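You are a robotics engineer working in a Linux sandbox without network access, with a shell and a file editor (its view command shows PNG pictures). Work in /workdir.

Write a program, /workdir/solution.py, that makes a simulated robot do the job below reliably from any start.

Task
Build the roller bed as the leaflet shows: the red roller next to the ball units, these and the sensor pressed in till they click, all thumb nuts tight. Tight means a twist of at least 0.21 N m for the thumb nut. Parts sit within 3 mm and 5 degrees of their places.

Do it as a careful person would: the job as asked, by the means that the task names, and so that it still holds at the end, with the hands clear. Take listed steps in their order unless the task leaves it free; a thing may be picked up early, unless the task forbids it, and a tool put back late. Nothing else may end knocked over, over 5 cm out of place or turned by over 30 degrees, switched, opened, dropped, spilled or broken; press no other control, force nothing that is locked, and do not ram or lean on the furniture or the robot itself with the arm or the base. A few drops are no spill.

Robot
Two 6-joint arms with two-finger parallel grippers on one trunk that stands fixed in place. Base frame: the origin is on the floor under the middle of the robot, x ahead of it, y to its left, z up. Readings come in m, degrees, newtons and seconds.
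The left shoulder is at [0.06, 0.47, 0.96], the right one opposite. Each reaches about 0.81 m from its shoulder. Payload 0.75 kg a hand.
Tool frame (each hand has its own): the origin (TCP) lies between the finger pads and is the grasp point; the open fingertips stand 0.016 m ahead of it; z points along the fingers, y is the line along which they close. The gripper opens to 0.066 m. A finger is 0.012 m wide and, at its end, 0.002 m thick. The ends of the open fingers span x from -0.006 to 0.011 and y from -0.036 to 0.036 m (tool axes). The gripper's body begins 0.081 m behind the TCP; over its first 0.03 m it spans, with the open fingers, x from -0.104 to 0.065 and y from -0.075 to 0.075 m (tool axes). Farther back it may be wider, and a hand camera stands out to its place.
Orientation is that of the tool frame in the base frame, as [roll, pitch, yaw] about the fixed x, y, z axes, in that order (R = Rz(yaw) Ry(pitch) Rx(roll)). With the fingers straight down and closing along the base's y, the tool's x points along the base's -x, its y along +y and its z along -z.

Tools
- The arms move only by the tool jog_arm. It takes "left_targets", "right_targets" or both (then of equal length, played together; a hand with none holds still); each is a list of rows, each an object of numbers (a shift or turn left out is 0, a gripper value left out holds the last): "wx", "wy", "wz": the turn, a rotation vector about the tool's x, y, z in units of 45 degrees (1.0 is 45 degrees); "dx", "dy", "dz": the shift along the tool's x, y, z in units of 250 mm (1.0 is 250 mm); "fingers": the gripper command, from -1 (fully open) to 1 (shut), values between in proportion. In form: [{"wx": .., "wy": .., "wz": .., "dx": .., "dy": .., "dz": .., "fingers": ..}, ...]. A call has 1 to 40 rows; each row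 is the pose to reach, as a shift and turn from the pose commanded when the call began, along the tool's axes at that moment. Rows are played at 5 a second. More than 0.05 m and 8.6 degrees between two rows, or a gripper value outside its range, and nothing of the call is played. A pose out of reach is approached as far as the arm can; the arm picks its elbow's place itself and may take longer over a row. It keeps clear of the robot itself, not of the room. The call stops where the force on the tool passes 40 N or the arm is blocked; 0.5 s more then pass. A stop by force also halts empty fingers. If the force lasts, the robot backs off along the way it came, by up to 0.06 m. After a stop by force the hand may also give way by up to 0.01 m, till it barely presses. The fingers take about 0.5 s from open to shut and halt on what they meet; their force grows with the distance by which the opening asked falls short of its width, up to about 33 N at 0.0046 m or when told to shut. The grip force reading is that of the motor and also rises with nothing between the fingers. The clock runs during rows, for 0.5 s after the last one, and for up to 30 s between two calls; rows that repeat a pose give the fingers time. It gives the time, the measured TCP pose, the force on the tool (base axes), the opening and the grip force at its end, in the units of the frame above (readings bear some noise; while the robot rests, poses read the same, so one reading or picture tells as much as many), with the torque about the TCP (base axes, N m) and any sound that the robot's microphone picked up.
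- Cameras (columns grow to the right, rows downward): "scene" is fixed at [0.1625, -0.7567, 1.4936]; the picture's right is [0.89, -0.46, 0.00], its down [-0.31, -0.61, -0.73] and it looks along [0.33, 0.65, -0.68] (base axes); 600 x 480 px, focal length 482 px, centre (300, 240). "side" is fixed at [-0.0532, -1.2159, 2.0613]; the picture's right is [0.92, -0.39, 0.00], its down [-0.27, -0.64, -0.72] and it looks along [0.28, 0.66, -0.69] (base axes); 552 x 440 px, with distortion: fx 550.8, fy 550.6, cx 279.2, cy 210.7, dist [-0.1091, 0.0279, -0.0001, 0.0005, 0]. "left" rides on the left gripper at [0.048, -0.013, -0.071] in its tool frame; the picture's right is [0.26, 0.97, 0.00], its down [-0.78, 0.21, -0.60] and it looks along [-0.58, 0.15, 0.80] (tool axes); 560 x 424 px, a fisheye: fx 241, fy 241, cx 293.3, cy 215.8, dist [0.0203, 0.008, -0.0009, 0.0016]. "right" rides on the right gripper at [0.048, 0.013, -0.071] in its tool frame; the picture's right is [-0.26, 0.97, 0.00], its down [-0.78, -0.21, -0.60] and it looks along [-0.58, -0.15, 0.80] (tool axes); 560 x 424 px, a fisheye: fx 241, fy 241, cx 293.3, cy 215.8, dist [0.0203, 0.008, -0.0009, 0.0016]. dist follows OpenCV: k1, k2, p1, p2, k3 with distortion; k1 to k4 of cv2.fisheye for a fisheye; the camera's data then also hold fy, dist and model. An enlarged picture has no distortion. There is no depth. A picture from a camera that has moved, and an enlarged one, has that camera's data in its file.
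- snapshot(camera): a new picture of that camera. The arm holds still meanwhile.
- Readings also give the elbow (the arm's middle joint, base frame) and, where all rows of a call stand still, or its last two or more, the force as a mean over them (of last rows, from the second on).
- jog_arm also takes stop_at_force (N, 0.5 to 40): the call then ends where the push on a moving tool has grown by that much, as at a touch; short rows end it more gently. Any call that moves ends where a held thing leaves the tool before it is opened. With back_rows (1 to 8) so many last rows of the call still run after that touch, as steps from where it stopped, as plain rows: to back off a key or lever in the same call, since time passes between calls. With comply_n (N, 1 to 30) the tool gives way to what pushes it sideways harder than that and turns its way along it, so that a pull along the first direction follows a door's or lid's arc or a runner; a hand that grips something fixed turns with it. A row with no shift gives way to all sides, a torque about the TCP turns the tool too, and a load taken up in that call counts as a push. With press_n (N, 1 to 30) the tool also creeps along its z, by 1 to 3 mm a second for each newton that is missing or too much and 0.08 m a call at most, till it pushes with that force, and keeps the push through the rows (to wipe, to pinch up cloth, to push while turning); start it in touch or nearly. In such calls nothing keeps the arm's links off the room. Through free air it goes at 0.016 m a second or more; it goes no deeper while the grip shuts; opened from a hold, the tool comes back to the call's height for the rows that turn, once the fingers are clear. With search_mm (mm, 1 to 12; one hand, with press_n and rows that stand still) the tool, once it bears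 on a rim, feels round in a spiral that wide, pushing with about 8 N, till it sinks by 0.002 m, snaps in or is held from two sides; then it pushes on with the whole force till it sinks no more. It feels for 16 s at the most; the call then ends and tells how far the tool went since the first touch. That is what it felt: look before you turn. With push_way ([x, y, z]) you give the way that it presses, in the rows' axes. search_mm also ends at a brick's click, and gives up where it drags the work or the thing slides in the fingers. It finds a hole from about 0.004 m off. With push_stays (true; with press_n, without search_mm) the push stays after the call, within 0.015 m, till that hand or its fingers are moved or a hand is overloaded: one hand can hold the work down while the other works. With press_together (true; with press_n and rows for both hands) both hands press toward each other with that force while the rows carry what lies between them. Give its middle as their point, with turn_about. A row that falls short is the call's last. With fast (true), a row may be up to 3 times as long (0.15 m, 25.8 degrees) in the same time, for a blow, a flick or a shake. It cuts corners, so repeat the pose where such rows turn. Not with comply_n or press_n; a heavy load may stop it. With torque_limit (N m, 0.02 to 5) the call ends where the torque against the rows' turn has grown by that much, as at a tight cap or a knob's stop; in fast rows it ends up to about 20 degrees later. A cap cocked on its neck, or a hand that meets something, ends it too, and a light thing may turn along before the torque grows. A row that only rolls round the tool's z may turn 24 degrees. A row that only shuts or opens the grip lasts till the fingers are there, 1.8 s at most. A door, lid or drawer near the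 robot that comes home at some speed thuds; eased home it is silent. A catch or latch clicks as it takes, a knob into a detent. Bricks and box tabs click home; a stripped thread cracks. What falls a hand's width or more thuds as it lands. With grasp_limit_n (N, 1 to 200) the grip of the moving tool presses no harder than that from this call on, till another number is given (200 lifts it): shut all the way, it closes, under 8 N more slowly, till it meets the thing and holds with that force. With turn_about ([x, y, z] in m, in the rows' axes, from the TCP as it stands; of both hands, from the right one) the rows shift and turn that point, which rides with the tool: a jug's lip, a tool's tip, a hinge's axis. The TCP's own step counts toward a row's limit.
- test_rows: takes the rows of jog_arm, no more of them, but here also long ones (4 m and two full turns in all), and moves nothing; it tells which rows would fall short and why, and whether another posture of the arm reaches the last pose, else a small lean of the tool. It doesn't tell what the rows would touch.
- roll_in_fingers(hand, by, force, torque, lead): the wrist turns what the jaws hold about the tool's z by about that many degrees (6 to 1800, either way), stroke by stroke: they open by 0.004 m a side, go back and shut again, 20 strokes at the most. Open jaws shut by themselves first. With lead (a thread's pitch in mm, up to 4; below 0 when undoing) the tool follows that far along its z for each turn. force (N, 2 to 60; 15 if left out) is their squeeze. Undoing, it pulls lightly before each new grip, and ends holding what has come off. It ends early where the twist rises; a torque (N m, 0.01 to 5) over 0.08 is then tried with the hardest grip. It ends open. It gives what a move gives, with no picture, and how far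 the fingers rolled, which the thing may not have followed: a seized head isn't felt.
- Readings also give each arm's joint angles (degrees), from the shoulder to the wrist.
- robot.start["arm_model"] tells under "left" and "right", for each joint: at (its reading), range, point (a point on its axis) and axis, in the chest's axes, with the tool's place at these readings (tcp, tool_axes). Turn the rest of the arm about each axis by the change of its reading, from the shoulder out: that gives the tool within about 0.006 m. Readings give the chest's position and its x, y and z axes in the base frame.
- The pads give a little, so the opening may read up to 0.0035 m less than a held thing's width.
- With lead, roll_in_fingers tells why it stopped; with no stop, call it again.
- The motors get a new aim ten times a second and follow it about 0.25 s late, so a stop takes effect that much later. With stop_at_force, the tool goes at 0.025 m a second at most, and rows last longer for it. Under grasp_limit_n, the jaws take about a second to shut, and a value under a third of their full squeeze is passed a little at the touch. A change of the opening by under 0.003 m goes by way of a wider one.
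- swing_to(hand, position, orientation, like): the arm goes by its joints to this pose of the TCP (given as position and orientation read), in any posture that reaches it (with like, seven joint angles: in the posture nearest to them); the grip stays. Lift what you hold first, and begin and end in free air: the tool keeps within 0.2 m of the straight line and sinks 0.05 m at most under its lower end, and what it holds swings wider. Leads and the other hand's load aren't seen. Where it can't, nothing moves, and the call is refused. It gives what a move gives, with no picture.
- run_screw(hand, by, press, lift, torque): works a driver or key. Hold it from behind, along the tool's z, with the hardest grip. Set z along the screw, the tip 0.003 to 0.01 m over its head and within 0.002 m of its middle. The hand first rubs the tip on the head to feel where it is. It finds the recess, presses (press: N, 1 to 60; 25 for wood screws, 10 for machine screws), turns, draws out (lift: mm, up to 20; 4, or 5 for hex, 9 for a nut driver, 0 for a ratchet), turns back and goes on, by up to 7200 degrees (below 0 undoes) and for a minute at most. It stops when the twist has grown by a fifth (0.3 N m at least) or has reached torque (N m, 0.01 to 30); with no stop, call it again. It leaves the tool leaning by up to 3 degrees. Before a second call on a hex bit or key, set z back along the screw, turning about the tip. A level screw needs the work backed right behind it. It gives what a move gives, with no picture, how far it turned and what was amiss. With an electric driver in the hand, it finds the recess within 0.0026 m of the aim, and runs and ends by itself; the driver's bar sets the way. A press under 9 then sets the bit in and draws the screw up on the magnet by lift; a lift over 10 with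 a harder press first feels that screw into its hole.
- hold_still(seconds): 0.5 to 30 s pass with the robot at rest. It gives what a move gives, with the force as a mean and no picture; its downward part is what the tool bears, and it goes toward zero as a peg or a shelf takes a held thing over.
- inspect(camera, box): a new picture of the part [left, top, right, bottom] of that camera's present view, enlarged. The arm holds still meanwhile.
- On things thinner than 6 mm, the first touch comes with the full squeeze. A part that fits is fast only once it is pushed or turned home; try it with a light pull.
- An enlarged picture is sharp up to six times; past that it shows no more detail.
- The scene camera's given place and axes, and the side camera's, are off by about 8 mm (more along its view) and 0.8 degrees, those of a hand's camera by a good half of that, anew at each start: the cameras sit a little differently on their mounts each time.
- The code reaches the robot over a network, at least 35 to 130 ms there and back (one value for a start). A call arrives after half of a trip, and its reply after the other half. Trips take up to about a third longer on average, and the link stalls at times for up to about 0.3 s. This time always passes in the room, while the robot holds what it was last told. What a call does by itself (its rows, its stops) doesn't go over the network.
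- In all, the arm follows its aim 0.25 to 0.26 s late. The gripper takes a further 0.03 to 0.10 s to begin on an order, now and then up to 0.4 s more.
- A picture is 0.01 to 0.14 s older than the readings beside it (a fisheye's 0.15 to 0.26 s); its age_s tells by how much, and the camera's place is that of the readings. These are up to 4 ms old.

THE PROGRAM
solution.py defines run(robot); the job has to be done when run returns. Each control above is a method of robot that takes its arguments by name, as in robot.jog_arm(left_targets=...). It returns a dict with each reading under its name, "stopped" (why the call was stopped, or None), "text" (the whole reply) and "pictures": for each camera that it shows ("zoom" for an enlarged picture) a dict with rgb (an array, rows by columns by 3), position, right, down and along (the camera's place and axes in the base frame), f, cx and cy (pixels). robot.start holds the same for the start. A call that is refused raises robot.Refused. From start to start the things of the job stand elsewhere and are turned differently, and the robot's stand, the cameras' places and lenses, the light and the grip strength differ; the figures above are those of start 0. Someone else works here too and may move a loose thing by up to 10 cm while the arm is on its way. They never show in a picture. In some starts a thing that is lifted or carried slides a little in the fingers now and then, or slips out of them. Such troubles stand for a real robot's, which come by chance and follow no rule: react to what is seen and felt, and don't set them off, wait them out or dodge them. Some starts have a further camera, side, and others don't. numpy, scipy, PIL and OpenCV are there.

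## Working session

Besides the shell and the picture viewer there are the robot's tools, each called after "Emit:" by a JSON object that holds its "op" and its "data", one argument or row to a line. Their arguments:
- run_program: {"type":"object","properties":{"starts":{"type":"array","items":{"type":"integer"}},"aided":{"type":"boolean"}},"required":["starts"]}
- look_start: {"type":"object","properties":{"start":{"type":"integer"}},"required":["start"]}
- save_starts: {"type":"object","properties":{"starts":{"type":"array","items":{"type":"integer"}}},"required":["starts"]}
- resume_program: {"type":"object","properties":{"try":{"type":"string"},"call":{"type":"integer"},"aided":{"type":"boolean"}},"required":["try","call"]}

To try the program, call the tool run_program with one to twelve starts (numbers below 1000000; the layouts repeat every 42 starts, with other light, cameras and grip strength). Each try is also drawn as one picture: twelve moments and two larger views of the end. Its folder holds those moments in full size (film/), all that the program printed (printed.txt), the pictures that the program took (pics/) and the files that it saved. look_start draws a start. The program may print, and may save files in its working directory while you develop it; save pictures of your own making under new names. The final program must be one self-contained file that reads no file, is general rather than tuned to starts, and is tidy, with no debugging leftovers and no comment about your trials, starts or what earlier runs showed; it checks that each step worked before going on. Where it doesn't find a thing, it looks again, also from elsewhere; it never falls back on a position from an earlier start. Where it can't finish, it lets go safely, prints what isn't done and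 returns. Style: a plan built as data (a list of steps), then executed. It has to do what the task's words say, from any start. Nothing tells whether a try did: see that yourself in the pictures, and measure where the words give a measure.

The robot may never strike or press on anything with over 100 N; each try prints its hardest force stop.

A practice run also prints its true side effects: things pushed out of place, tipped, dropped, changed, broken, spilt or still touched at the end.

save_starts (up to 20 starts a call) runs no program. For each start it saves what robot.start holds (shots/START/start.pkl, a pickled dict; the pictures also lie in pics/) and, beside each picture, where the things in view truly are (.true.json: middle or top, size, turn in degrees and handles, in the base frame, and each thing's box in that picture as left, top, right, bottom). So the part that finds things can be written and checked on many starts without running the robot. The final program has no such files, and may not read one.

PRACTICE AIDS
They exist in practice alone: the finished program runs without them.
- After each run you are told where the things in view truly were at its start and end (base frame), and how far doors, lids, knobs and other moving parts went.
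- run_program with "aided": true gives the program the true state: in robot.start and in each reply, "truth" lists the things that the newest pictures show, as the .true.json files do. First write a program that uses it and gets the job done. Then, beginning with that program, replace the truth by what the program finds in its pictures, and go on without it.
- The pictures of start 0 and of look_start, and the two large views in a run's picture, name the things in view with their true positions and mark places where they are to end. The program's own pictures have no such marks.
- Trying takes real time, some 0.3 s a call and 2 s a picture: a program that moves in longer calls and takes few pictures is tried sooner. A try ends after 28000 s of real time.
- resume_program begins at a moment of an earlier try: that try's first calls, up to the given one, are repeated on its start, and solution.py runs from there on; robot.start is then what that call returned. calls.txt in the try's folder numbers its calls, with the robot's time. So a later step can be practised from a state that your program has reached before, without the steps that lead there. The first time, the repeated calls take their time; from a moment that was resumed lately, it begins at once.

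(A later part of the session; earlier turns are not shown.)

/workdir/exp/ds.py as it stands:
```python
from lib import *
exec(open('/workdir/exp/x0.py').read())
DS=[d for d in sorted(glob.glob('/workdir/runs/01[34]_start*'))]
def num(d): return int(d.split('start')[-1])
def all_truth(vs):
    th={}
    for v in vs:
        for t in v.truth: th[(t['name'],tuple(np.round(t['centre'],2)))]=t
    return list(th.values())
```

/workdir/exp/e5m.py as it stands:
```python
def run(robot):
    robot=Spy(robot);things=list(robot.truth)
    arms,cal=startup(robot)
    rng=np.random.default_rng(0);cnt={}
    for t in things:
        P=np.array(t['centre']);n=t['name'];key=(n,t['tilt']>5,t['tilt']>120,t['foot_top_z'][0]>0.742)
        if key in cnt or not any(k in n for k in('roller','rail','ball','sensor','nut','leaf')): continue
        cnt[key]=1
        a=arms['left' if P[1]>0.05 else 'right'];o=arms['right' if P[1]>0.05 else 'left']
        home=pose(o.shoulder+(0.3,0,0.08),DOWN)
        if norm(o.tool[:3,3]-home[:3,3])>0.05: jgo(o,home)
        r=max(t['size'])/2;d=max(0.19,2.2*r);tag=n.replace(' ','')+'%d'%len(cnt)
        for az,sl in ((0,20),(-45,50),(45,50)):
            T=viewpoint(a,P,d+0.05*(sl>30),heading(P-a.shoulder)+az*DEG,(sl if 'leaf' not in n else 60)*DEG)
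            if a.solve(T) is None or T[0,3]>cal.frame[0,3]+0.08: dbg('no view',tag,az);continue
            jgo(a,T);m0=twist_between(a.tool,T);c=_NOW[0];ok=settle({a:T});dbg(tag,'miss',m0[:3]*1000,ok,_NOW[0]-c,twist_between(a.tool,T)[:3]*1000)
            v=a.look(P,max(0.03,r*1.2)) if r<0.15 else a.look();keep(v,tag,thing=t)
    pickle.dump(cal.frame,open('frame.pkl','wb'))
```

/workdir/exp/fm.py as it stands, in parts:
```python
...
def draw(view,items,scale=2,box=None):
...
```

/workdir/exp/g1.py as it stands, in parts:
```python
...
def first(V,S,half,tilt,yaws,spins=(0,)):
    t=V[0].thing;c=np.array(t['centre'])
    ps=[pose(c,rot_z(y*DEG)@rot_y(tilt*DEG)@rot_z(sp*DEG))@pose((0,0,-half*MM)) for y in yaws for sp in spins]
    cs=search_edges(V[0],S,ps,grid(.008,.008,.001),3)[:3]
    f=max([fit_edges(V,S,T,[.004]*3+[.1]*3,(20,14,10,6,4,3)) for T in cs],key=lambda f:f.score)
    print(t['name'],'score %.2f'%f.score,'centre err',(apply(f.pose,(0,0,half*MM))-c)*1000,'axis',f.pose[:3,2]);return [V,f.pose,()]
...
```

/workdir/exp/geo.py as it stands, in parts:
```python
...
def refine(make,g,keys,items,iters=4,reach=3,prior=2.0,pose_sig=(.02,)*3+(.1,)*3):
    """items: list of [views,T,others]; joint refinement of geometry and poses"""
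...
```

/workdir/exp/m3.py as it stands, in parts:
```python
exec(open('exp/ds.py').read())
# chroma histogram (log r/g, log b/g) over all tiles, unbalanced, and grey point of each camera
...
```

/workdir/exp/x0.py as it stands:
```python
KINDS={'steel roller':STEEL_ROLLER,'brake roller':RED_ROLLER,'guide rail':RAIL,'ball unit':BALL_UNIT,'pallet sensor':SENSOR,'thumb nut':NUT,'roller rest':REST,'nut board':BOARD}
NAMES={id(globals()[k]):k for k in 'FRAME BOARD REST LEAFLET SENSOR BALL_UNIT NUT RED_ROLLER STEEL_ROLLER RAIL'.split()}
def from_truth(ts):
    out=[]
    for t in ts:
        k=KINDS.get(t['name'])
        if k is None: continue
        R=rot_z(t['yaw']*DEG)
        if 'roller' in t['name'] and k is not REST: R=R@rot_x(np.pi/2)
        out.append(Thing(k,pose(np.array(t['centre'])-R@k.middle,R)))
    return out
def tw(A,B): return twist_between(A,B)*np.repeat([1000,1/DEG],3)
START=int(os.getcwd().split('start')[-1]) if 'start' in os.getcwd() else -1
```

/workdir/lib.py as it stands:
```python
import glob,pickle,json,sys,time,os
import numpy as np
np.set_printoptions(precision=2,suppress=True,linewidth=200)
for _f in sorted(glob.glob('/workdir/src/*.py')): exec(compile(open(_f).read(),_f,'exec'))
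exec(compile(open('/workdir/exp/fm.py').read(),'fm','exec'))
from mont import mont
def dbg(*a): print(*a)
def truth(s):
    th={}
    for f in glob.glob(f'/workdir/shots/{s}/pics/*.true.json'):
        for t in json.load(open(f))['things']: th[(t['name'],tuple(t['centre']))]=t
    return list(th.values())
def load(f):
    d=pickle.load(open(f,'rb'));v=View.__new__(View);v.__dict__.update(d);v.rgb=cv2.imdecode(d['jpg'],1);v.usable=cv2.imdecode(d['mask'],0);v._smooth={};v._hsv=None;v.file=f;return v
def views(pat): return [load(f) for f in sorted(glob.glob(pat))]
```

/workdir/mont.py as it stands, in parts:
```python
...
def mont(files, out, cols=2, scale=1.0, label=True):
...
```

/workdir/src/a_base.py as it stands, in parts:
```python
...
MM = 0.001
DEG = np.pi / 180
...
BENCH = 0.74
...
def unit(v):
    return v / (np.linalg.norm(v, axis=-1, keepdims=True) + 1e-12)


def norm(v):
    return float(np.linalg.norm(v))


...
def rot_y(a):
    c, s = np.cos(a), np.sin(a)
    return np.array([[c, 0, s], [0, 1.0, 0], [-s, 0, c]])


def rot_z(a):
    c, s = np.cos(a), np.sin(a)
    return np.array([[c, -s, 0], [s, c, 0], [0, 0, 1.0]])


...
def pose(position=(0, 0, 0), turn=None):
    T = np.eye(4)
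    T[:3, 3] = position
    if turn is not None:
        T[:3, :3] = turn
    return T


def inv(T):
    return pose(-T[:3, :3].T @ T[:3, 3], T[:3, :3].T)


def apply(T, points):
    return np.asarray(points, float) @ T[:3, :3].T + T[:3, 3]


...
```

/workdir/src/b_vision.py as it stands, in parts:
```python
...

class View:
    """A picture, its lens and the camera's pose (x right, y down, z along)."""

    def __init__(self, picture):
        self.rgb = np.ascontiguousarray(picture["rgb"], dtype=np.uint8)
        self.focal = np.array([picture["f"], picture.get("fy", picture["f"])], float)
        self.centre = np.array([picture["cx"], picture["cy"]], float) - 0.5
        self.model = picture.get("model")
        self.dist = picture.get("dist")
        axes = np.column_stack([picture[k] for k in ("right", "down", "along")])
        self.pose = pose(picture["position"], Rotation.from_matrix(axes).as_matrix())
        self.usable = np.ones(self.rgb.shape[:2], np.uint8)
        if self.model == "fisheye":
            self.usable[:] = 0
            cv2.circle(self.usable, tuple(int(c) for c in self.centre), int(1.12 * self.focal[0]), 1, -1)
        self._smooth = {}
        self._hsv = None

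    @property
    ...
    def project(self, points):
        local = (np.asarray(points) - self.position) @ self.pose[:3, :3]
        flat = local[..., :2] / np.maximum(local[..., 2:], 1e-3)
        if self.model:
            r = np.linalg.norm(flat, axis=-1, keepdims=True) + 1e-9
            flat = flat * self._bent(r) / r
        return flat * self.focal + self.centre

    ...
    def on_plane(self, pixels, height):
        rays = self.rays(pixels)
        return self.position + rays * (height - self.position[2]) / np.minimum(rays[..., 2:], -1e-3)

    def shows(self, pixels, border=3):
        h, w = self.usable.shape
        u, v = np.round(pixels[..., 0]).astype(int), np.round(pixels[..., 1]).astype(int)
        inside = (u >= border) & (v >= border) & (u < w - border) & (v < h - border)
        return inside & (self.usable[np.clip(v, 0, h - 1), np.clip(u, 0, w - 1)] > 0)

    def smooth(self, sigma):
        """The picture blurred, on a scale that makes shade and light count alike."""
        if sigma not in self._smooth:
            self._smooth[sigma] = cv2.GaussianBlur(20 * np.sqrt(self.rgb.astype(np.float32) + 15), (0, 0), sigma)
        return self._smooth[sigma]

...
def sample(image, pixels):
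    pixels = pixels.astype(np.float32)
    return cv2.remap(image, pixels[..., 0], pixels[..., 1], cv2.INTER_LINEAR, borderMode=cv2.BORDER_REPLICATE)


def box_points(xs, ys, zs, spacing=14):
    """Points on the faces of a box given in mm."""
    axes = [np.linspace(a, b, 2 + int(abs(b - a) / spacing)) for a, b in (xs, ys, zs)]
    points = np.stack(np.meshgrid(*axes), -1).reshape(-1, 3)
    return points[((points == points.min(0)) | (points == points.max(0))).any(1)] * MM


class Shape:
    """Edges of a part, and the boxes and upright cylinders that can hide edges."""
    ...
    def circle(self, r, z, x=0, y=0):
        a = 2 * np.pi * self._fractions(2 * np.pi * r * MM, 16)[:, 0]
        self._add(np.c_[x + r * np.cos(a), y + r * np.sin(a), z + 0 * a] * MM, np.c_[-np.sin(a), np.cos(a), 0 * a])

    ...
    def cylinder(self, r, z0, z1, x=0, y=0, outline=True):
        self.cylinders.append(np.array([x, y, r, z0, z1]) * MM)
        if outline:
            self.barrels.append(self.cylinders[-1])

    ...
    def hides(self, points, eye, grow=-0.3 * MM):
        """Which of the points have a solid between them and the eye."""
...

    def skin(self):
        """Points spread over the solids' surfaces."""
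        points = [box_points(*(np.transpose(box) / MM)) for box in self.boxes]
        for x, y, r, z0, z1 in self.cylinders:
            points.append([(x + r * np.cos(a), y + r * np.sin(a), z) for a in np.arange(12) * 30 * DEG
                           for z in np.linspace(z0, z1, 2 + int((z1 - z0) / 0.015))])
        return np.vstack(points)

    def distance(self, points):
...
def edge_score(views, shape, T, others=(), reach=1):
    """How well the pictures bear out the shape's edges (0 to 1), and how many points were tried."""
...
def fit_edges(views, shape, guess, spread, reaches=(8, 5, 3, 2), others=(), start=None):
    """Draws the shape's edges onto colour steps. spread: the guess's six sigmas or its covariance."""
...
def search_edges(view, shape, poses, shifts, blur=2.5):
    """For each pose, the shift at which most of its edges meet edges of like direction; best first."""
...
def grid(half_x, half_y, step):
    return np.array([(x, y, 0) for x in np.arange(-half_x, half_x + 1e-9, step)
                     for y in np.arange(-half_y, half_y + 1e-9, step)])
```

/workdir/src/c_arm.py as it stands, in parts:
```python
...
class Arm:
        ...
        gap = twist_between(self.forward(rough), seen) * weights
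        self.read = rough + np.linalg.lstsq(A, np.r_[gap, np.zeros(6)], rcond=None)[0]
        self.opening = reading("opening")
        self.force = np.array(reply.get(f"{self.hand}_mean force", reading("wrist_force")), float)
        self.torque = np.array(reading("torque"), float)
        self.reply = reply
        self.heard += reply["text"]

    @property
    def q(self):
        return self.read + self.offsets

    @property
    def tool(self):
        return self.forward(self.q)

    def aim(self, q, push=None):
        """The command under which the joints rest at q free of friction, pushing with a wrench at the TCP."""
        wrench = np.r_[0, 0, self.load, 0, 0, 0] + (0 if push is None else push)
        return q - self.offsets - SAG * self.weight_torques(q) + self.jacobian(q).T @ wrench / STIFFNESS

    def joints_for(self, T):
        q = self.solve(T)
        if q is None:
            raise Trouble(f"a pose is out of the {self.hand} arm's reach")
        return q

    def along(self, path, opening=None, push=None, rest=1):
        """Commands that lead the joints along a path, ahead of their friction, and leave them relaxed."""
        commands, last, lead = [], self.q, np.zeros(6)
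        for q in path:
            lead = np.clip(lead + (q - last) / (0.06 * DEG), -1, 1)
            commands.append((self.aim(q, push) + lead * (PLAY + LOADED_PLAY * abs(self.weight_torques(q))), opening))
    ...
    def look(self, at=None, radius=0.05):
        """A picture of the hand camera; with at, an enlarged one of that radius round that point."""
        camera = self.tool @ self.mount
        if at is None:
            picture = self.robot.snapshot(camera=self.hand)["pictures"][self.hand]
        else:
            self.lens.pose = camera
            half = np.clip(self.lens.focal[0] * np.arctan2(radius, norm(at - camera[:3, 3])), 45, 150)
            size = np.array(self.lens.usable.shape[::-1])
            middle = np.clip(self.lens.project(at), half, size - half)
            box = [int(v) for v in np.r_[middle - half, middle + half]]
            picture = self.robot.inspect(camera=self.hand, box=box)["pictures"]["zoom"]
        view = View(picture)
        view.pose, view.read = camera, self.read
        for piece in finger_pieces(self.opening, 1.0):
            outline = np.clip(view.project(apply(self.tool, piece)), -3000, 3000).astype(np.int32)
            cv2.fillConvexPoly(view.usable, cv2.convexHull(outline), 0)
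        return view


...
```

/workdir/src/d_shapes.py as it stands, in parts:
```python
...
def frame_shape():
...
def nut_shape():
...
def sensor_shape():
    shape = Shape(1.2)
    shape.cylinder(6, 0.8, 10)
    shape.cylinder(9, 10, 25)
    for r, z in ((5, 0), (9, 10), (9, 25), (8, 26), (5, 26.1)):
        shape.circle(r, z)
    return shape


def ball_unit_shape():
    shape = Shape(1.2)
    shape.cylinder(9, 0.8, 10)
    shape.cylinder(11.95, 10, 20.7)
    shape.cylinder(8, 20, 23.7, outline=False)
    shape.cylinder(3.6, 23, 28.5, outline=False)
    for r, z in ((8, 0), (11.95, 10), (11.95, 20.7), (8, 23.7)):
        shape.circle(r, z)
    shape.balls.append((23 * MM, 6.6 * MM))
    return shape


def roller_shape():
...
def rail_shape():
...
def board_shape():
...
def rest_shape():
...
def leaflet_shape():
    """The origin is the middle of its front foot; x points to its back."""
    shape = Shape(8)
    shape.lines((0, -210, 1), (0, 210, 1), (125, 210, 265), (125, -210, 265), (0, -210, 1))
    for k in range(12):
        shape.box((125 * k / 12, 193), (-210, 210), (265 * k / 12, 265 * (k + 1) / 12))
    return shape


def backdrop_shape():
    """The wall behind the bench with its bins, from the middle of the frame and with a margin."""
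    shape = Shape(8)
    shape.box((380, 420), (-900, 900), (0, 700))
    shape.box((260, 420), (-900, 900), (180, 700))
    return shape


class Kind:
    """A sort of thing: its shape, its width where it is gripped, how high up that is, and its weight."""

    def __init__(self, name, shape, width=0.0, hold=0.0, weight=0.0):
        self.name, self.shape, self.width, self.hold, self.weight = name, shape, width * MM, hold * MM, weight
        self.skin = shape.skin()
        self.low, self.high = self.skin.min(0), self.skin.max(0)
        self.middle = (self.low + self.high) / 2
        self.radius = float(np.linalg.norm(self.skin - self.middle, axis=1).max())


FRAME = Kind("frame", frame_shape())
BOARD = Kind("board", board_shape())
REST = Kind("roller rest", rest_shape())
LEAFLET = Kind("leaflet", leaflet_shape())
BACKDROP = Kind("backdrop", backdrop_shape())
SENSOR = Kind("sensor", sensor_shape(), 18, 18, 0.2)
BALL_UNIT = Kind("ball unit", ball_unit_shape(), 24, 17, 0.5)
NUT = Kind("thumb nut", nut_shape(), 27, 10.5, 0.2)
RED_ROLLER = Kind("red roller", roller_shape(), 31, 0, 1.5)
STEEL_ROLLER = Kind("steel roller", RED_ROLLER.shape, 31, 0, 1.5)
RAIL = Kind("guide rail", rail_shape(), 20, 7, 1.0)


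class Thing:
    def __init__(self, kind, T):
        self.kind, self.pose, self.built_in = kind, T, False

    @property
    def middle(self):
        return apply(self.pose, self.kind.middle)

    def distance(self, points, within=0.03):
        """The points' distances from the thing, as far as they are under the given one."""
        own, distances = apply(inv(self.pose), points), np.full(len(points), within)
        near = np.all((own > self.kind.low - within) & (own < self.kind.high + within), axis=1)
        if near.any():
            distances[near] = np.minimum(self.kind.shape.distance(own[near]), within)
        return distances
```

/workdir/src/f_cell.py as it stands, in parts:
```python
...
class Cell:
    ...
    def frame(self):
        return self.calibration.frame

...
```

View /workdir/tmp/t.png

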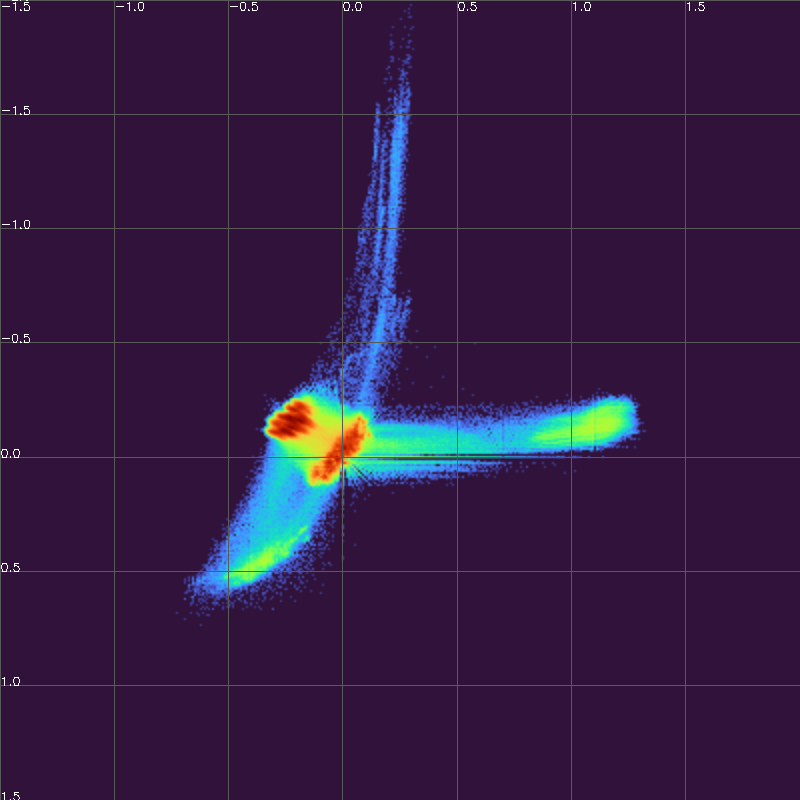

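```bash
cd /workdir && ./py - <<'E'
import re
p='src/b_vision.py';s=open(p).read()
s=s.replace('''        self._smooth = {}
        self._hsv = None
''','''        self._smooth, self._reduced = {}, {}
''')
s=s.replace('''    @property
    def hsv(self):
        if self._hsv is None:
            self._hsv = cv2.cvtColor(cv2.GaussianBlur(self.rgb, (0, 0), 0.8), cv2.COLOR_RGB2HSV)
        return self._hsv

    def reduced(self, times):
        """The same view with fewer, quieter pixels."""
        small = copy.copy(self)
        size = tuple(n // times for n in self.usable.shape[::-1])
        small.rgb = cv2.resize(self.rgb, size, interpolation=cv2.INTER_AREA)
        small.usable = cv2.resize(self.usable, size, interpolation=cv2.INTER_NEAREST)
        scale = np.divide(size, self.usable.shape[::-1])
        small.focal, small.centre = self.focal * scale, (self.centre + 0.5) * scale - 0.5
        small._smooth, small._hsv = {}, None
        return small
''','''    def at_scale(self, point, scale):
        """The same view with fewer, quieter pixels: about so many for each mm at that point."""
        own = self.focal[0] * MM / max((point - self.position) @ self.pose[:3, 2], 0.03)
        if self.model == "fisheye":
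            own = self.focal[0] * MM / norm(point - self.position)
        times = round(2 * own / scale) / 2
        if times <= 1:
            return self
        if times not in self._reduced:
            small = self._reduced[times] = copy.copy(self)
            size = tuple(int(n / times) for n in self.usable.shape[::-1])
            small.rgb = cv2.resize(self.rgb, size, interpolation=cv2.INTER_AREA)
            small.usable = cv2.resize(self.usable, size, interpolation=cv2.INTER_NEAREST)
            ratio = np.divide(size, self.usable.shape[::-1])
            small.focal, small.centre = self.focal * ratio, (self.centre + 0.5) * ratio - 0.5
            small._smooth, small._reduced = {}, {}
        return self._reduced[times]

    def paint(self, image, points, value):
        """Fills in the outline of a convex body."""
        outline = np.round(8 * np.clip(self.project(points), -3000, 3000)).astype(np.int32)
        cv2.fillConvexPoly(image, cv2.convexHull(outline), value, shift=3)
''')
s=s.replace('''def box_points(''','''def tinted(rgb, colour):
    """Where a picture has one of the colours that tell the things apart."""
    light = np.log(cv2.GaussianBlur(rgb, (0, 0), 0.8).astype(np.float32) + 8)
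    r, b = light[..., 0] - light[..., 1], light[..., 2] - light[..., 1]
    masks = {"blue": b > 0.22, "red": (r > 0.5) & (b > -0.6), "yellow": b < -0.8,
             "green": (r + b < -0.2) & (np.abs(b + 0.2) < 0.22)}
    return masks[colour] if colour in masks else ~np.any(list(masks.values()), axis=0)


def box_points(''')
s=s.replace('''    def skin(self):
        """Points spread over the solids' surfaces."""
        points = [box_points(*(np.transpose(box) / MM)) for box in self.boxes]
        for x, y, r, z0, z1 in self.cylinders:
            points.append([(x + r * np.cos(a), y + r * np.sin(a), z) for a in np.arange(12) * 30 * DEG
                           for z in np.linspace(z0, z1, 2 + int((z1 - z0) / 0.015))])
        return np.vstack(points)
''','''    def solids(self):
        """For each solid, points spread over its surface."""
        points = [box_points(*(np.transpose(box) / MM)) for box in self.boxes]
        for x, y, r, z0, z1 in self.cylinders:
            points.append(np.array([(x + r * np.cos(a), y + r * np.sin(a), z) for a in np.arange(16) * np.pi / 8
                                    for z in np.linspace(z0, z1, 2 + int((z1 - z0) / 0.015))]))
        return points
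''')
open(p,'w').write(s)
p='src/c_arm.py';s=open(p).read()
s=s.replace('''            outline = np.clip(view.project(apply(self.tool, piece)), -3000, 3000).astype(np.int32)
            cv2.fillConvexPoly(view.usable, cv2.convexHull(outline), 0)
''','''            view.paint(view.usable, apply(self.tool, piece), 0)
''')
open(p,'w').write(s)
p='src/d_shapes.py';s=open(p).read()
s=s.replace('''    shape.cylinder(6, 0.8, 10)
    shape.cylinder(9, 10, 25)
''','''    shape.cylinder(9, 10, 25.5)
    shape.cylinder(6, 0, 10)
''').replace('''    shape.cylinder(9, 0.8, 10)
    shape.cylinder(11.95, 10, 20.7)
''','''    shape.cylinder(11.95, 10, 20.7)
    shape.cylinder(9, 0, 10)
''').replace("(125 * k / 12, 193), (-210, 210)","(125 * (k + 1) / 12, 193), (-210, 210)")
a=s.index('class Kind:');b=s.index('class Thing:')
s=s[:a]+'''class Kind:
    """A sort of thing: its shape, how many there are, the colour and width of its first solid, and its weight."""

    def __init__(self, name, shape, count=1, colour="grey", width=0.0, weight=0.0):
        self.name, self.shape, self.count, self.colour = name, shape, count, colour
        self.width, self.weight = width * MM, weight
        self.solids = shape.solids()
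        self.skin = np.vstack(self.solids)
        self.low, self.high = self.skin.min(0), self.skin.max(0)
        self.middle = (self.low + self.high) / 2
        self.radius = float(np.linalg.norm(self.skin - self.middle, axis=1).max())


FRAME = Kind("frame", frame_shape())
BOARD = Kind("board", board_shape())
REST = Kind("roller rest", rest_shape())
LEAFLET = Kind("leaflet", leaflet_shape())
BACKDROP = Kind("backdrop", backdrop_shape())
SENSOR = Kind("sensor", sensor_shape(), 1, "yellow", 18, 0.2)
BALL_UNIT = Kind("ball unit", ball_unit_shape(), 2, "grey", 24, 0.5)
NUT = Kind("thumb nut", nut_shape(), 4, "blue", 27, 0.2)
RED_ROLLER = Kind("red roller", roller_shape(), 1, "red", 31.5, 1.5)
STEEL_ROLLER = Kind("steel roller", RED_ROLLER.shape, 4, "grey", 31.5, 1.5)
RAIL = Kind("guide rail", rail_shape(), 2, "grey", 20, 1.0)
PEGS, ROLLERS = (SENSOR, BALL_UNIT), (RED_ROLLER, STEEL_ROLLER)
SMALL = (NUT, *PEGS)


'''+s[b:]
open(p,'w').write(s)
s=open('lib.py').read().replace("v._hsv=None","v._reduced={}");open('lib.py','w').write(s)
E
cat > src/g_sight.py <<'E'
# ---------------------------------------------------------------- finding things

class Chart:
    """The bench from above, pieced together from views, without what the leaflet hides."""

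    PIXEL = 2 * MM

    def __init__(self, views, frame, leaflet):
        x, y = np.meshgrid(np.arange(-0.26, 0.32, self.PIXEL), np.arange(-0.65, 0.65, self.PIXEL))
        self.points = frame[:3, 3] + np.stack([x, y, 0 * x + 0.016], -1)
        self.rgb, self.light = np.zeros(x.shape + (3,), np.uint8), np.ones(x.shape, np.float32)
        best = np.zeros(x.shape)
        for view in views:
            view.paint(view.usable, apply(leaflet.pose, LEAFLET.skin), 0)
            pixels = view.project(self.points)
            steep = view.shows(pixels) * unit(view.position - self.points)[..., 2]
            better, best = steep > np.maximum(best, 0.55), np.maximum(best, steep)
            self.rgb[better] = sample(cv2.GaussianBlur(view.rgb, (0, 0), 1), pixels)[better]
            green = view.rgb[..., 1][tinted(view.rgb, "green")]
            self.light[better] = self.rgb[better, 1] / (np.median(green) if len(green) > 5000 else 130)
        self.seen = best > 0.55

    def evidence(self, kind):
        """How much each pixel looks like that kind of thing."""
        plain = (tinted(self.rgb, kind.colour) & self.seen).astype(np.float32)
        if kind in (BOARD, REST):
            return (plain * (self.light < 0.7) + ~tinted(self.rgb, "green") * self.seen) / 2
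        if kind is RAIL:
            return plain * (self.light > 0.85)
        if kind is STEEL_ROLLER:
            return plain * (0.3 + np.clip(self.light - 0.5, 0, 1))
        if kind is BALL_UNIT:
            ground = cv2.medianBlur(self.rgb, 21).astype(np.float32)
            return np.clip(np.abs(np.log((self.rgb + 8.0) / (ground + 8))).max(2) / 0.6, 0, 0.6) + 0.5 * plain
        return plain

    def guesses(self, kind):
        """Places and headings where such a thing may lie, the likeliest first."""
        sizes = {RAIL: (330, 20, 8), BOARD: (210, 140, 14), REST: (245, 130, 14), RED_ROLLER: (118, 30, 10),
                 STEEL_ROLLER: (116, 20, 12)}
        length, width, rim = np.array(sizes.get(kind, (20, 20, 10))) * MM / self.PIXEL
        u, v = np.meshgrid(*[np.arange(-int(kind.radius / self.PIXEL) - 12, int(kind.radius / self.PIXEL) + 13)] * 2)
        yaws = np.arange(0, 180, 180 if kind in SMALL else 2 if kind is RAIL else 5) * DEG
        evidence, marks = self.evidence(kind).astype(np.float32), []
        for yaw in yaws:
            c, s = np.cos(yaw), np.sin(yaw)
            beyond = np.maximum(np.abs(u * c + v * s) - length / 2, np.abs(v * c - u * s) - width / 2)
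            inside, around = beyond <= 0, (beyond > 1) & (beyond <= 1 + rim)
            marks.append(cv2.filter2D(evidence, -1, inside / inside.sum() - around / around.sum()))
        best, turn = np.max(marks, 0), np.argmax(marks, 0)
        peaks = np.argwhere((best > 0.12) & self.seen & (best >= cv2.dilate(best, np.ones((11, 11)))))
        peaks = sorted(map(tuple, peaks), key=lambda at: -best[at])
        return [(self.points[at], yaws[turn[at]], best[at]) for at in peaks]


def laid(kind, turn, place):
    """The pose of a thing that is turned so and rests on that place."""
    middle = turn @ kind.middle
    return pose(place - (middle[0], middle[1], (kind.skin @ turn[2]).min()), turn)


def ways_to_lie(kind, yaw):
    if kind in SMALL:
        return [rot_z(azimuth) @ rot_y(tilt) @ rot_z(phase * DEG) for tilt in np.arange(0, 181, 22.5) * DEG
                for azimuth in np.linspace(0, 2 * np.pi, max(1, round(16 * np.sin(tilt))), endpoint=False)
                for phase in ((0, 22.5) if kind is NUT else (0,))]
    return [rot_z(yaw + (more + half) * DEG) @ rot_y(np.pi / 2 * (kind in ROLLERS))
            for more in (-3, -1.5, 0, 1.5, 3) for half in ((0, 180) if kind is BOARD else (0,))]


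def likeness(view, kind, T, others=()):
    """How well the colours in the picture suit such a thing in that pose (0 to 1)."""
    painted, eye = np.zeros_like(view.usable), apply(inv(T), view.position)[2]
    for k, solid in sorted(enumerate(kind.solids), key=lambda s: -abs(eye - np.clip(eye, *np.sort(s[1][:, 2])[[0, -1]]))):
        view.paint(painted, apply(T, solid), 1 if k else 2)
    rim = 1 + 2 * int(0.1 * np.sqrt(np.count_nonzero(painted))) * (kind.colour != "grey")
    rows, columns = np.nonzero(cv2.dilate(painted, np.ones((rim, rim))) * view.usable)
    if len(rows) < 30:
        return 0.0
    patch = tinted(view.rgb[rows.min():rows.max() + 1, columns.min():columns.max() + 1], kind.colour)
    has, should = patch[rows - rows.min(), columns - columns.min()], painted[rows, columns] == 2
    if kind.colour == "grey":
        return min(1.0, has.mean() / 0.4)
    return (has & should).sum() / max((has | should).sum(), 1)


def match(view, kind, poses, reach, spread, others=(), tries=3):
    """The best fit of a thing in a view, from poses that may be so far off."""
    middle = apply(poses[0], kind.middle)
    coarse, fine = view.at_scale(middle, 1.4 if kind in SMALL else 1.0), view.at_scale(middle, 3.5)
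    fits = []
    for T in search_edges(coarse, kind.shape, poses, grid(reach, reach, 1.5 * MM), 1.5)[:tries]:
        fit = fit_edges([coarse], kind.shape, T, spread, (4, 3, 2, 2), others)
        if fine is not coarse:
            fit = fit_edges([fine], kind.shape, T, spread, (4, 3, 2), others, fit.pose)
        fit.edges, fit.colours = fit.score, likeness(fine, kind, fit.pose)
        fit.score *= fit.colours * min(1.0, fit.count / 40)
        fits.append(fit)
    return max(fits, key=lambda fit: fit.score)


E
cat > exp/m4.py <<'E'
exec(open('exp/ds.py').read())
# study views: single-view identification
ims=[];rng=np.random.default_rng(0);n=0;sc={}
for d in DS:
    vs=views(d+'/v/*study*');prev=None
    for i,v in enumerate(vs):
        t=v.thing;k=KINDS[t['name']]
        if k not in SMALL or (len(sys.argv)>1 and sys.argv[1] not in k.name): continue
        t0=time.time();P=np.array([*t['centre'][:2],t['foot_top_z'][0]+rng.normal()*.002])
        f=match(v,k,[laid(k,R,P) for R in ways_to_lie(k,0)],0.009,[.004,.004,.005,.25,.25,.25],tries=6)
        tilt=np.degrees(np.arccos(f.pose[2,2]));dev=np.degrees(np.arccos(np.clip(f.pose[:3,2]@prev.pose[:3,2],-1,1))) if i%2 else 0;prev=f
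        bad=abs(tilt-t['tilt'])>5 or dev>6 or f.score<0.5;sc.setdefault(k.name,[]).append(f.score);n+=1
        if bad:
            print(num(d),i,k.name,'true',t['tilt'],'tilt %.0f dev %.0f'%(tilt,dev),'e %.2f c %.2f n %d'%(f.edges,f.colours,f.count),(apply(f.pose,k.middle)-t['centre'])*1000,'%.1fs'%(time.time()-t0))
            im=draw(v,[(k.shape,f.pose)],240/560);cv2.putText(im,'%d %d'%(num(d),i),(3,14),0,0.5,(255,255,0));ims.append(im)
print(n,{k:np.percentile(v,[0,10,50,100]) for k,v in sc.items()})
if ims: mont(ims[:24],'tmp/t.png',8)
E
time ./py exp/m4.py
```

```text
85 6 ball unit true 0 tilt 6 dev 0 e 0.53 c 1.00 n 164 [ 1.83  1.01 -4.75] 0.4s
85 7 ball unit true 0 tilt 1 dev 6 e 0.66 c 1.00 n 172 [ 0.9   1.73 -3.55] 0.4s
88 9 ball unit true 0 tilt 10 dev 10 e 0.62 c 1.00 n 169 [ 0.57 -0.74 -7.74] 0.3s
92 6 thumb nut true 90 tilt 83 dev 0 e 0.72 c 0.95 n 129 [ 0.7  -1.64 -0.76] 0.4s
92 7 thumb nut true 90 tilt 90 dev 8 e 0.92 c 0.94 n 125 [ 0.52 -0.38 -1.44] 0.5s
136 8 ball unit true 90 tilt 169 dev 0 e 0.36 c 1.00 n 158 [ 0.24 -7.63 -6.63] 0.3s
136 9 ball unit true 90 tilt 115 dev 70 e 0.37 c 1.00 n 155 [-1.61 -2.97 -2.38] 0.3s
140 0 ball unit true 129 tilt 54 dev 0 e 0.33 c 1.00 n 166 [ 7.18  3.04 -1.03] 0.4s
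140 1 ball unit true 129 tilt 164 dev 142 e 0.30 c 1.00 n 158 [  9.7    7.61 -10.43] 0.3s
140 6 thumb nut true 37 tilt 29 dev 0 e 0.90 c 0.87 n 96 [ 4.6   3.84 -0.55] 0.4s
140 7 thumb nut true 37 tilt 37 dev 8 e 0.97 c 0.93 n 106 [ 5.83  4.4  -1.09] 0.3s
128 {'ball unit': array([0.3 , 0.63, 0.75, 0.89]), 'thumb nut': array([0.65, 0.76, 0.83, 0.92]), 'sensor': array([0.65, 0.67, 0.71, 0.77])}
real	0m42.530s
user	0m42.514s
sys	0m0.455s
```

View /workdir/tmp/t.png

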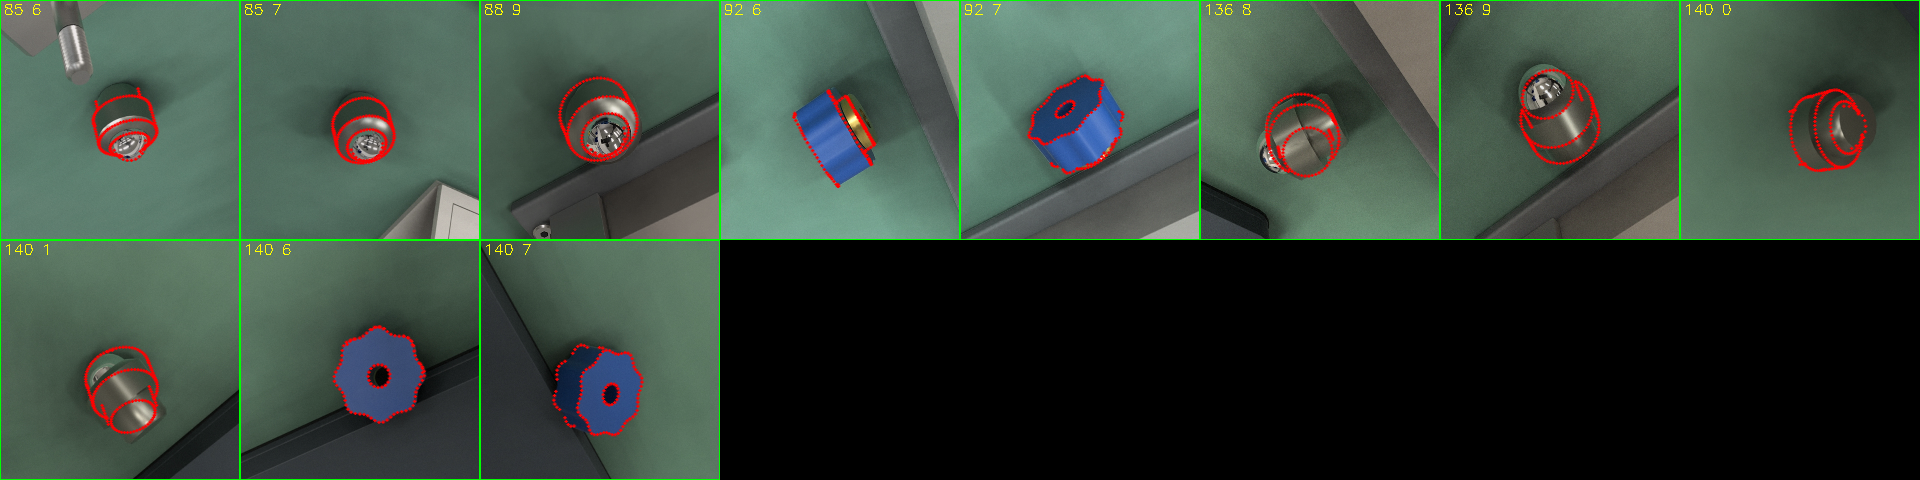

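```bash
cd /workdir && cat > exp/m5.py <<'E'
exec(open('exp/ds.py').read())
ims=[]
for s,ii in ((136,(8,9)),(140,(0,1)),(88,(8,9)),(93,(0,1))):
    vs=views([d for d in DS if num(d)==s][0]+'/v/*study*')
    for i in ii:
        v=vs[i];c=v.project(np.array(v.thing['centre'])).astype(int);c=np.clip(c,150,410);im=v.rgb[c[1]-150:c[1]+150,c[0]-150:c[0]+150];ims.append(cv2.resize((255*(im/255.)**0.6).astype(np.uint8),None,fx=1.5,fy=1.5,interpolation=cv2.INTER_CUBIC))
mont(ims,'tmp/u.png',4)
E
./py exp/m5.py
```

```text
(no output)
```

View /workdir/tmp/u.png

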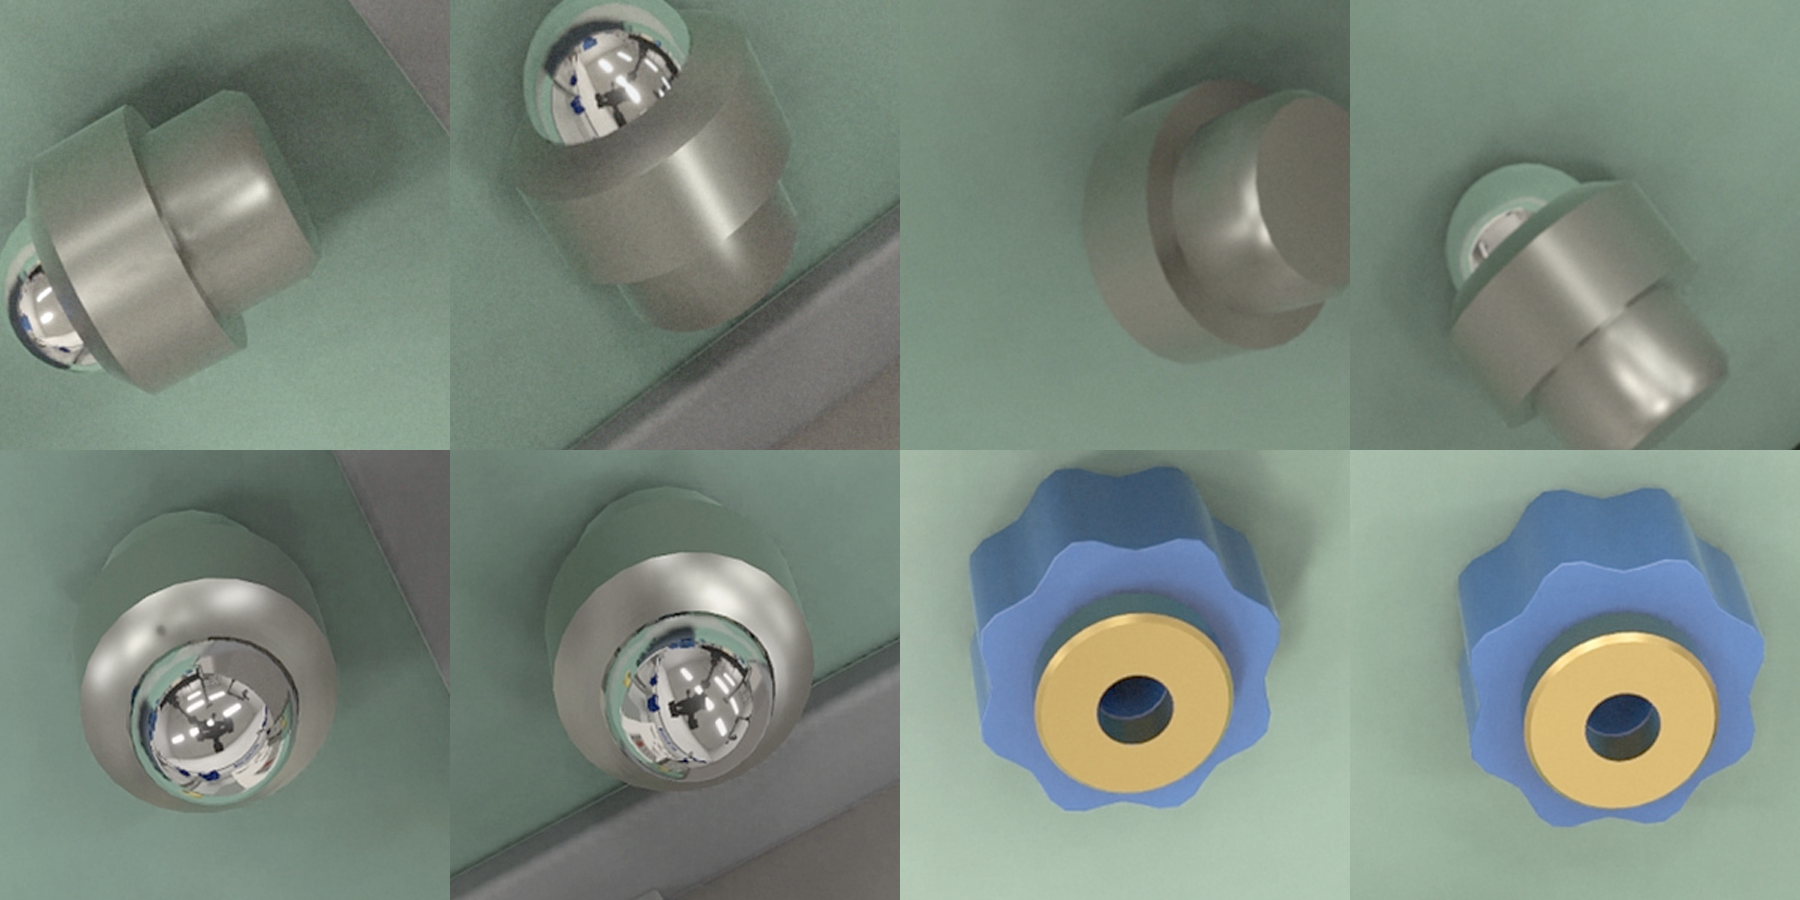

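```bash
cd /workdir && cat > exp/m6.py <<'E'
exec(open('exp/ds.py').read())
M=np.array([[1,1,1],[-1,2,-1],[1,0,-1]])/np.sqrt([[3],[6],[2]])
for d in DS[::2]:
    out=[]
    for v in (views(d+'/v/*study*')[0],views(d+'/v/*study*')[-1],views(d+'/v/*tile*')[4]):
        for sc in (1.4,3.5):
            r=v.at_scale(v.on_plane(np.array([280,280.]),BENCH),sc);im=r.smooth(0.8)@M.T;g=im[:,2:]-im[:,:-2]
            out.append(np.median(abs(g),axis=(0,1))*1.48)
    print(num(d),*np.round(out,1))
print([t for t in all_truth(views(DS[0]+'/v/*tile*')) if t['name'] in('ball unit','pallet sensor','thumb nut')][:9:2])
E
./py exp/m6.py; cat exp/geo.py
```

```text
85 [1.4 0.2 0.3] [1.3 0.3 0.4] [1.8 0.4 0.4] [1.9 0.4 0.4] [1.8 0.4 0.4] [1.8 0.4 0.4]
87 [1.9 0.3 0.3] [1.2 0.4 0.4] [2.1 0.5 0.6] [2.9 0.7 0.7] [3.7 0.7 0.8] [3.7 0.7 0.8]
90 [1.9 0.3 0.3] [1.2 0.3 0.3] [2.5 0.6 0.6] [3.3 0.8 0.8] [3.2 0.7 0.8] [3.2 0.7 0.8]
92 [2.2 0.3 0.4] [1.7 0.4 0.4] [2.1 0.4 0.4] [2.4 0.5 0.5] [2.6 0.5 0.6] [2.6 0.5 0.6]
136 [2.  0.4 0.4] [2.2 0.6 0.6] [1.4 0.2 0.3] [1.2 0.2 0.2] [1.3 0.2 0.2] [1.3 0.2 0.2]
139 [1.8 0.3 0.4] [1.8 0.5 0.5] [2.8 0.5 0.6] [3.2 0.6 0.7] [3.2 0.6 0.7] [3.2 0.6 0.7]
143 [1.5 0.3 0.3] [2.  0.6 0.6] [2.6 0.6 0.6] [3.2 0.7 0.8] [3.8 0.8 0.8] [3.8 0.8 0.8]
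[{'name': 'ball unit', 'centre': [0.735, -0.211, 0.755], 'size': [0.024, 0.024, 0.029], 'yaw': 149.0, 'tilt': 0, 'foot_top_z': [0.74, 0.769]}, {'name': 'pallet sensor', 'centre': [0.708, -0.334, 0.753], 'size': [0.018, 0.018, 0.026], 'yaw': 31.0, 'tilt': 0, 'foot_top_z': [0.74, 0.766]}, {'name': 'thumb nut', 'centre': [0.41, -0.357, 0.754], 'size': [0.028, 0.028, 0.017], 'yaw': 103.0, 'tilt': 90, 'foot_top_z': [0.739, 0.769]}, {'name': 'thumb nut', 'centre': [0.472, -0.494, 0.749], 'size': [0.028, 0.028, 0.017], 'yaw': 121.0, 'tilt': 0, 'foot_top_z': [0.74, 0.757]}]
from lib import *
def refine(make,g,keys,items,iters=4,reach=3,prior=2.0,pose_sig=(.02,)*3+(.1,)*3):
    """items: list of [views,T,others]; joint refinement of geometry and poses"""
    g=dict(g)
    for it in range(iters):
        S=make(g);Sk=[make({**g,k:g[k]+1e-4}) for k in keys];n=len(keys)
        H=np.eye(n)/prior**2;b=np.zeros(n);sc=[]
        for item in items:
            views,T,others=item
            f=fit_edges(views,S,T,pose_sig,(reach,2),others);T=item[1]=f.pose;sc.append(f.score)
            A=np.zeros((n+6,n+6));A[:6,:6]=np.diag(np.array(pose_sig)**-2.);r=np.zeros(n+6)
            for v in views:
                eye=apply(inv(T),v.position);al=S.edges(eye)[0]
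                own,px,nr=visible_edges(v,S,T,others)
                if not len(own): continue
                from scipy.spatial import cKDTree
                idx=cKDTree(al).query(own)[1]
                off=np.arange(-reach-1,reach+2);gg=v.steps_across(px,nr,off);be,he,af=gg[:,:-2],gg[:,1:-1],gg[:,2:]
                pk=(he>=be)&(he>af);pl=off[1:-1]+pk*.5*(af-be)/np.maximum(2*he-be-af,1e-3);w=pk*np.clip(he-4,0,None)/(he+12)*np.exp(-.5*(pl/(reach*.6))**2)
                j=w.argmax(1);aim=pl[np.arange(len(j)),j];w=w.max(1);w=w/(w+.25)/(1+(aim/2)**2)
                P=apply(T,own);sl=np.stack([((v.project(P+1e-5*e)-px)*nr).sum(1)/1e-5 for e in np.eye(3)],1)
                cols=[]
                for s2 in Sk:
                    e2=s2.edges(eye)[0]
                    cols.append((((e2-al)[idx]@T[:3,:3].T)*sl).sum(1)/1e-4 if len(e2)==len(al) else np.zeros(len(idx)))
                J=np.c_[sl,np.cross(P-T[:3,3],sl),np.array(cols).T];A+=(J.T*w)@J;r+=(J.T*w)@aim
            Ai=np.linalg.inv(A[:6,:6]);H+=A[6:,6:]-A[6:,:6]@Ai@A[:6,6:];b+=r[6:]-A[6:,:6]@Ai@r[:6]
        d=np.linalg.solve(H,b)
        for k,x in zip(keys,d): g[k]+=x
        print(it,'score %.3f'%np.mean(sc),'max step %.2f'%abs(d).max())
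    sd=np.sqrt(np.diag(np.linalg.inv(H)));print(' '.join('%s=%.2f(%.2f)'%(k,g[k],s) for k,s in zip(keys,sd)));return g
```

```bash
cd /workdir && ./py - <<'E'
p='src/b_vision.py';s=open(p).read()
s=s.replace('''        """The picture blurred, on a scale that makes shade and light count alike."""
        if sigma not in self._smooth:
            self._smooth[sigma] = cv2.GaussianBlur(20 * np.sqrt(self.rgb.astype(np.float32) + 15), (0, 0), sigma)
''','''        """The picture blurred, on a scale that makes shade and light count alike and brings out faint tints."""
        if sigma not in self._smooth:
            mixed = cv2.transform(20 * np.sqrt(self.rgb.astype(np.float32) + 15), CHANNELS)
            self._smooth[sigma] = cv2.GaussianBlur(mixed, (0, 0), sigma)
''').replace('''class View:''','''CHANNELS = np.array([[0.58, 0.58, 0.58], [-1.4, 2.8, -1.4], [1.2, 0.0, -1.2]])


class View:''')
open(p,'w').write(s)
E
cat > exp/m7.py <<'E'
exec(open('exp/ds.py').read());exec(open('exp/geo.py').read().replace('from lib import *',''))
def make(g):
    g=type('G',(),g);s=Shape(1.2);s.cylinder(g.R,10,g.z1);s.cylinder(g.r,g.z0+1,10);s.cylinder(g.r2,20,g.z2,outline=False);s.cylinder(5,23,27.5,outline=False)
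    for r,z in ((g.r0,g.z0),(g.R,10),(g.R,g.z1),(g.r2,g.z2),(g.r,9.95)): s.circle(r,z)
    s.balls.append((g.zb*MM,g.rb*MM));return s
g=dict(R=12,z1=20.7,r=9,z0=0,r0=8,r2=7.7,z2=23.7,zb=22,rb=7.4)
k=BALL_UNIT;k.shape=make(g);items=[];ims=[]
for d in DS:
    for i,v in enumerate(views(d+'/v/*study*')):
        t=v.thing
        if t['name']!='ball unit': continue
        P=np.array([*t['centre'][:2],t['foot_top_z'][0]])
        f=match(v,k,[laid(k,rot_z(a*DEG)@rot_y(t['tilt']*DEG),P) for a in range(0,360 if t['tilt'] else 1,10)],0.012,[.004,.004,.005,.03,.03,.25],tries=8)
        if t['tilt']: print(num(d),f.edges);items+=[[[v.at_scale(P,3.5)],f.pose,()] for _ in range(4)]
        elif len(items)<60 and i%3==0: items.append([[v.at_scale(P,3.5)],f.pose,()])
g=refine(make,g,[x for x in g if x!='R'],items,5,3,pose_sig=(.01,)*3+(.01,.01,.1))
S=make(g)
for vs,T,_ in [it for it in items if it[1][2,2]<.5][::4]+[it for it in items if it[1][2,2]>.5][:4]:
    c=vs[0].project(apply(T,k.middle));ims.append(cv2.resize(draw(vs[0],[(S,T)],3,np.r_[c-70,c+70].clip(0)),(420,420)));print(edge_score(vs,S,T))
mont(ims,'tmp/t.png',4)
E
./py exp/m7.py
```

```text
136 0.6018507480621338
136 0.5539739727973938
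140 0.8343868255615234
140 0.5546831488609314
0 score 0.724 max step 0.51
1 score 0.750 max step 0.41
2 score 0.755 max step 0.13
3 score 0.754 max step 0.06
4 score 0.755 max step 0.07
z1=19.85(0.03) r=8.97(0.02) z0=0.00(2.00) r0=7.95(0.03) r2=7.82(0.01) z2=22.63(0.03) zb=20.94(0.12) rb=7.52(0.06)
(0.7796928882598877, 186)
(0.6123569011688232, 171)
(0.8415771722793579, 180)
(0.608356773853302, 186)
(0.7787507176399231, 164)
(0.7541959881782532, 162)
(0.7974383234977722, 161)
(0.8592358231544495, 163)
```

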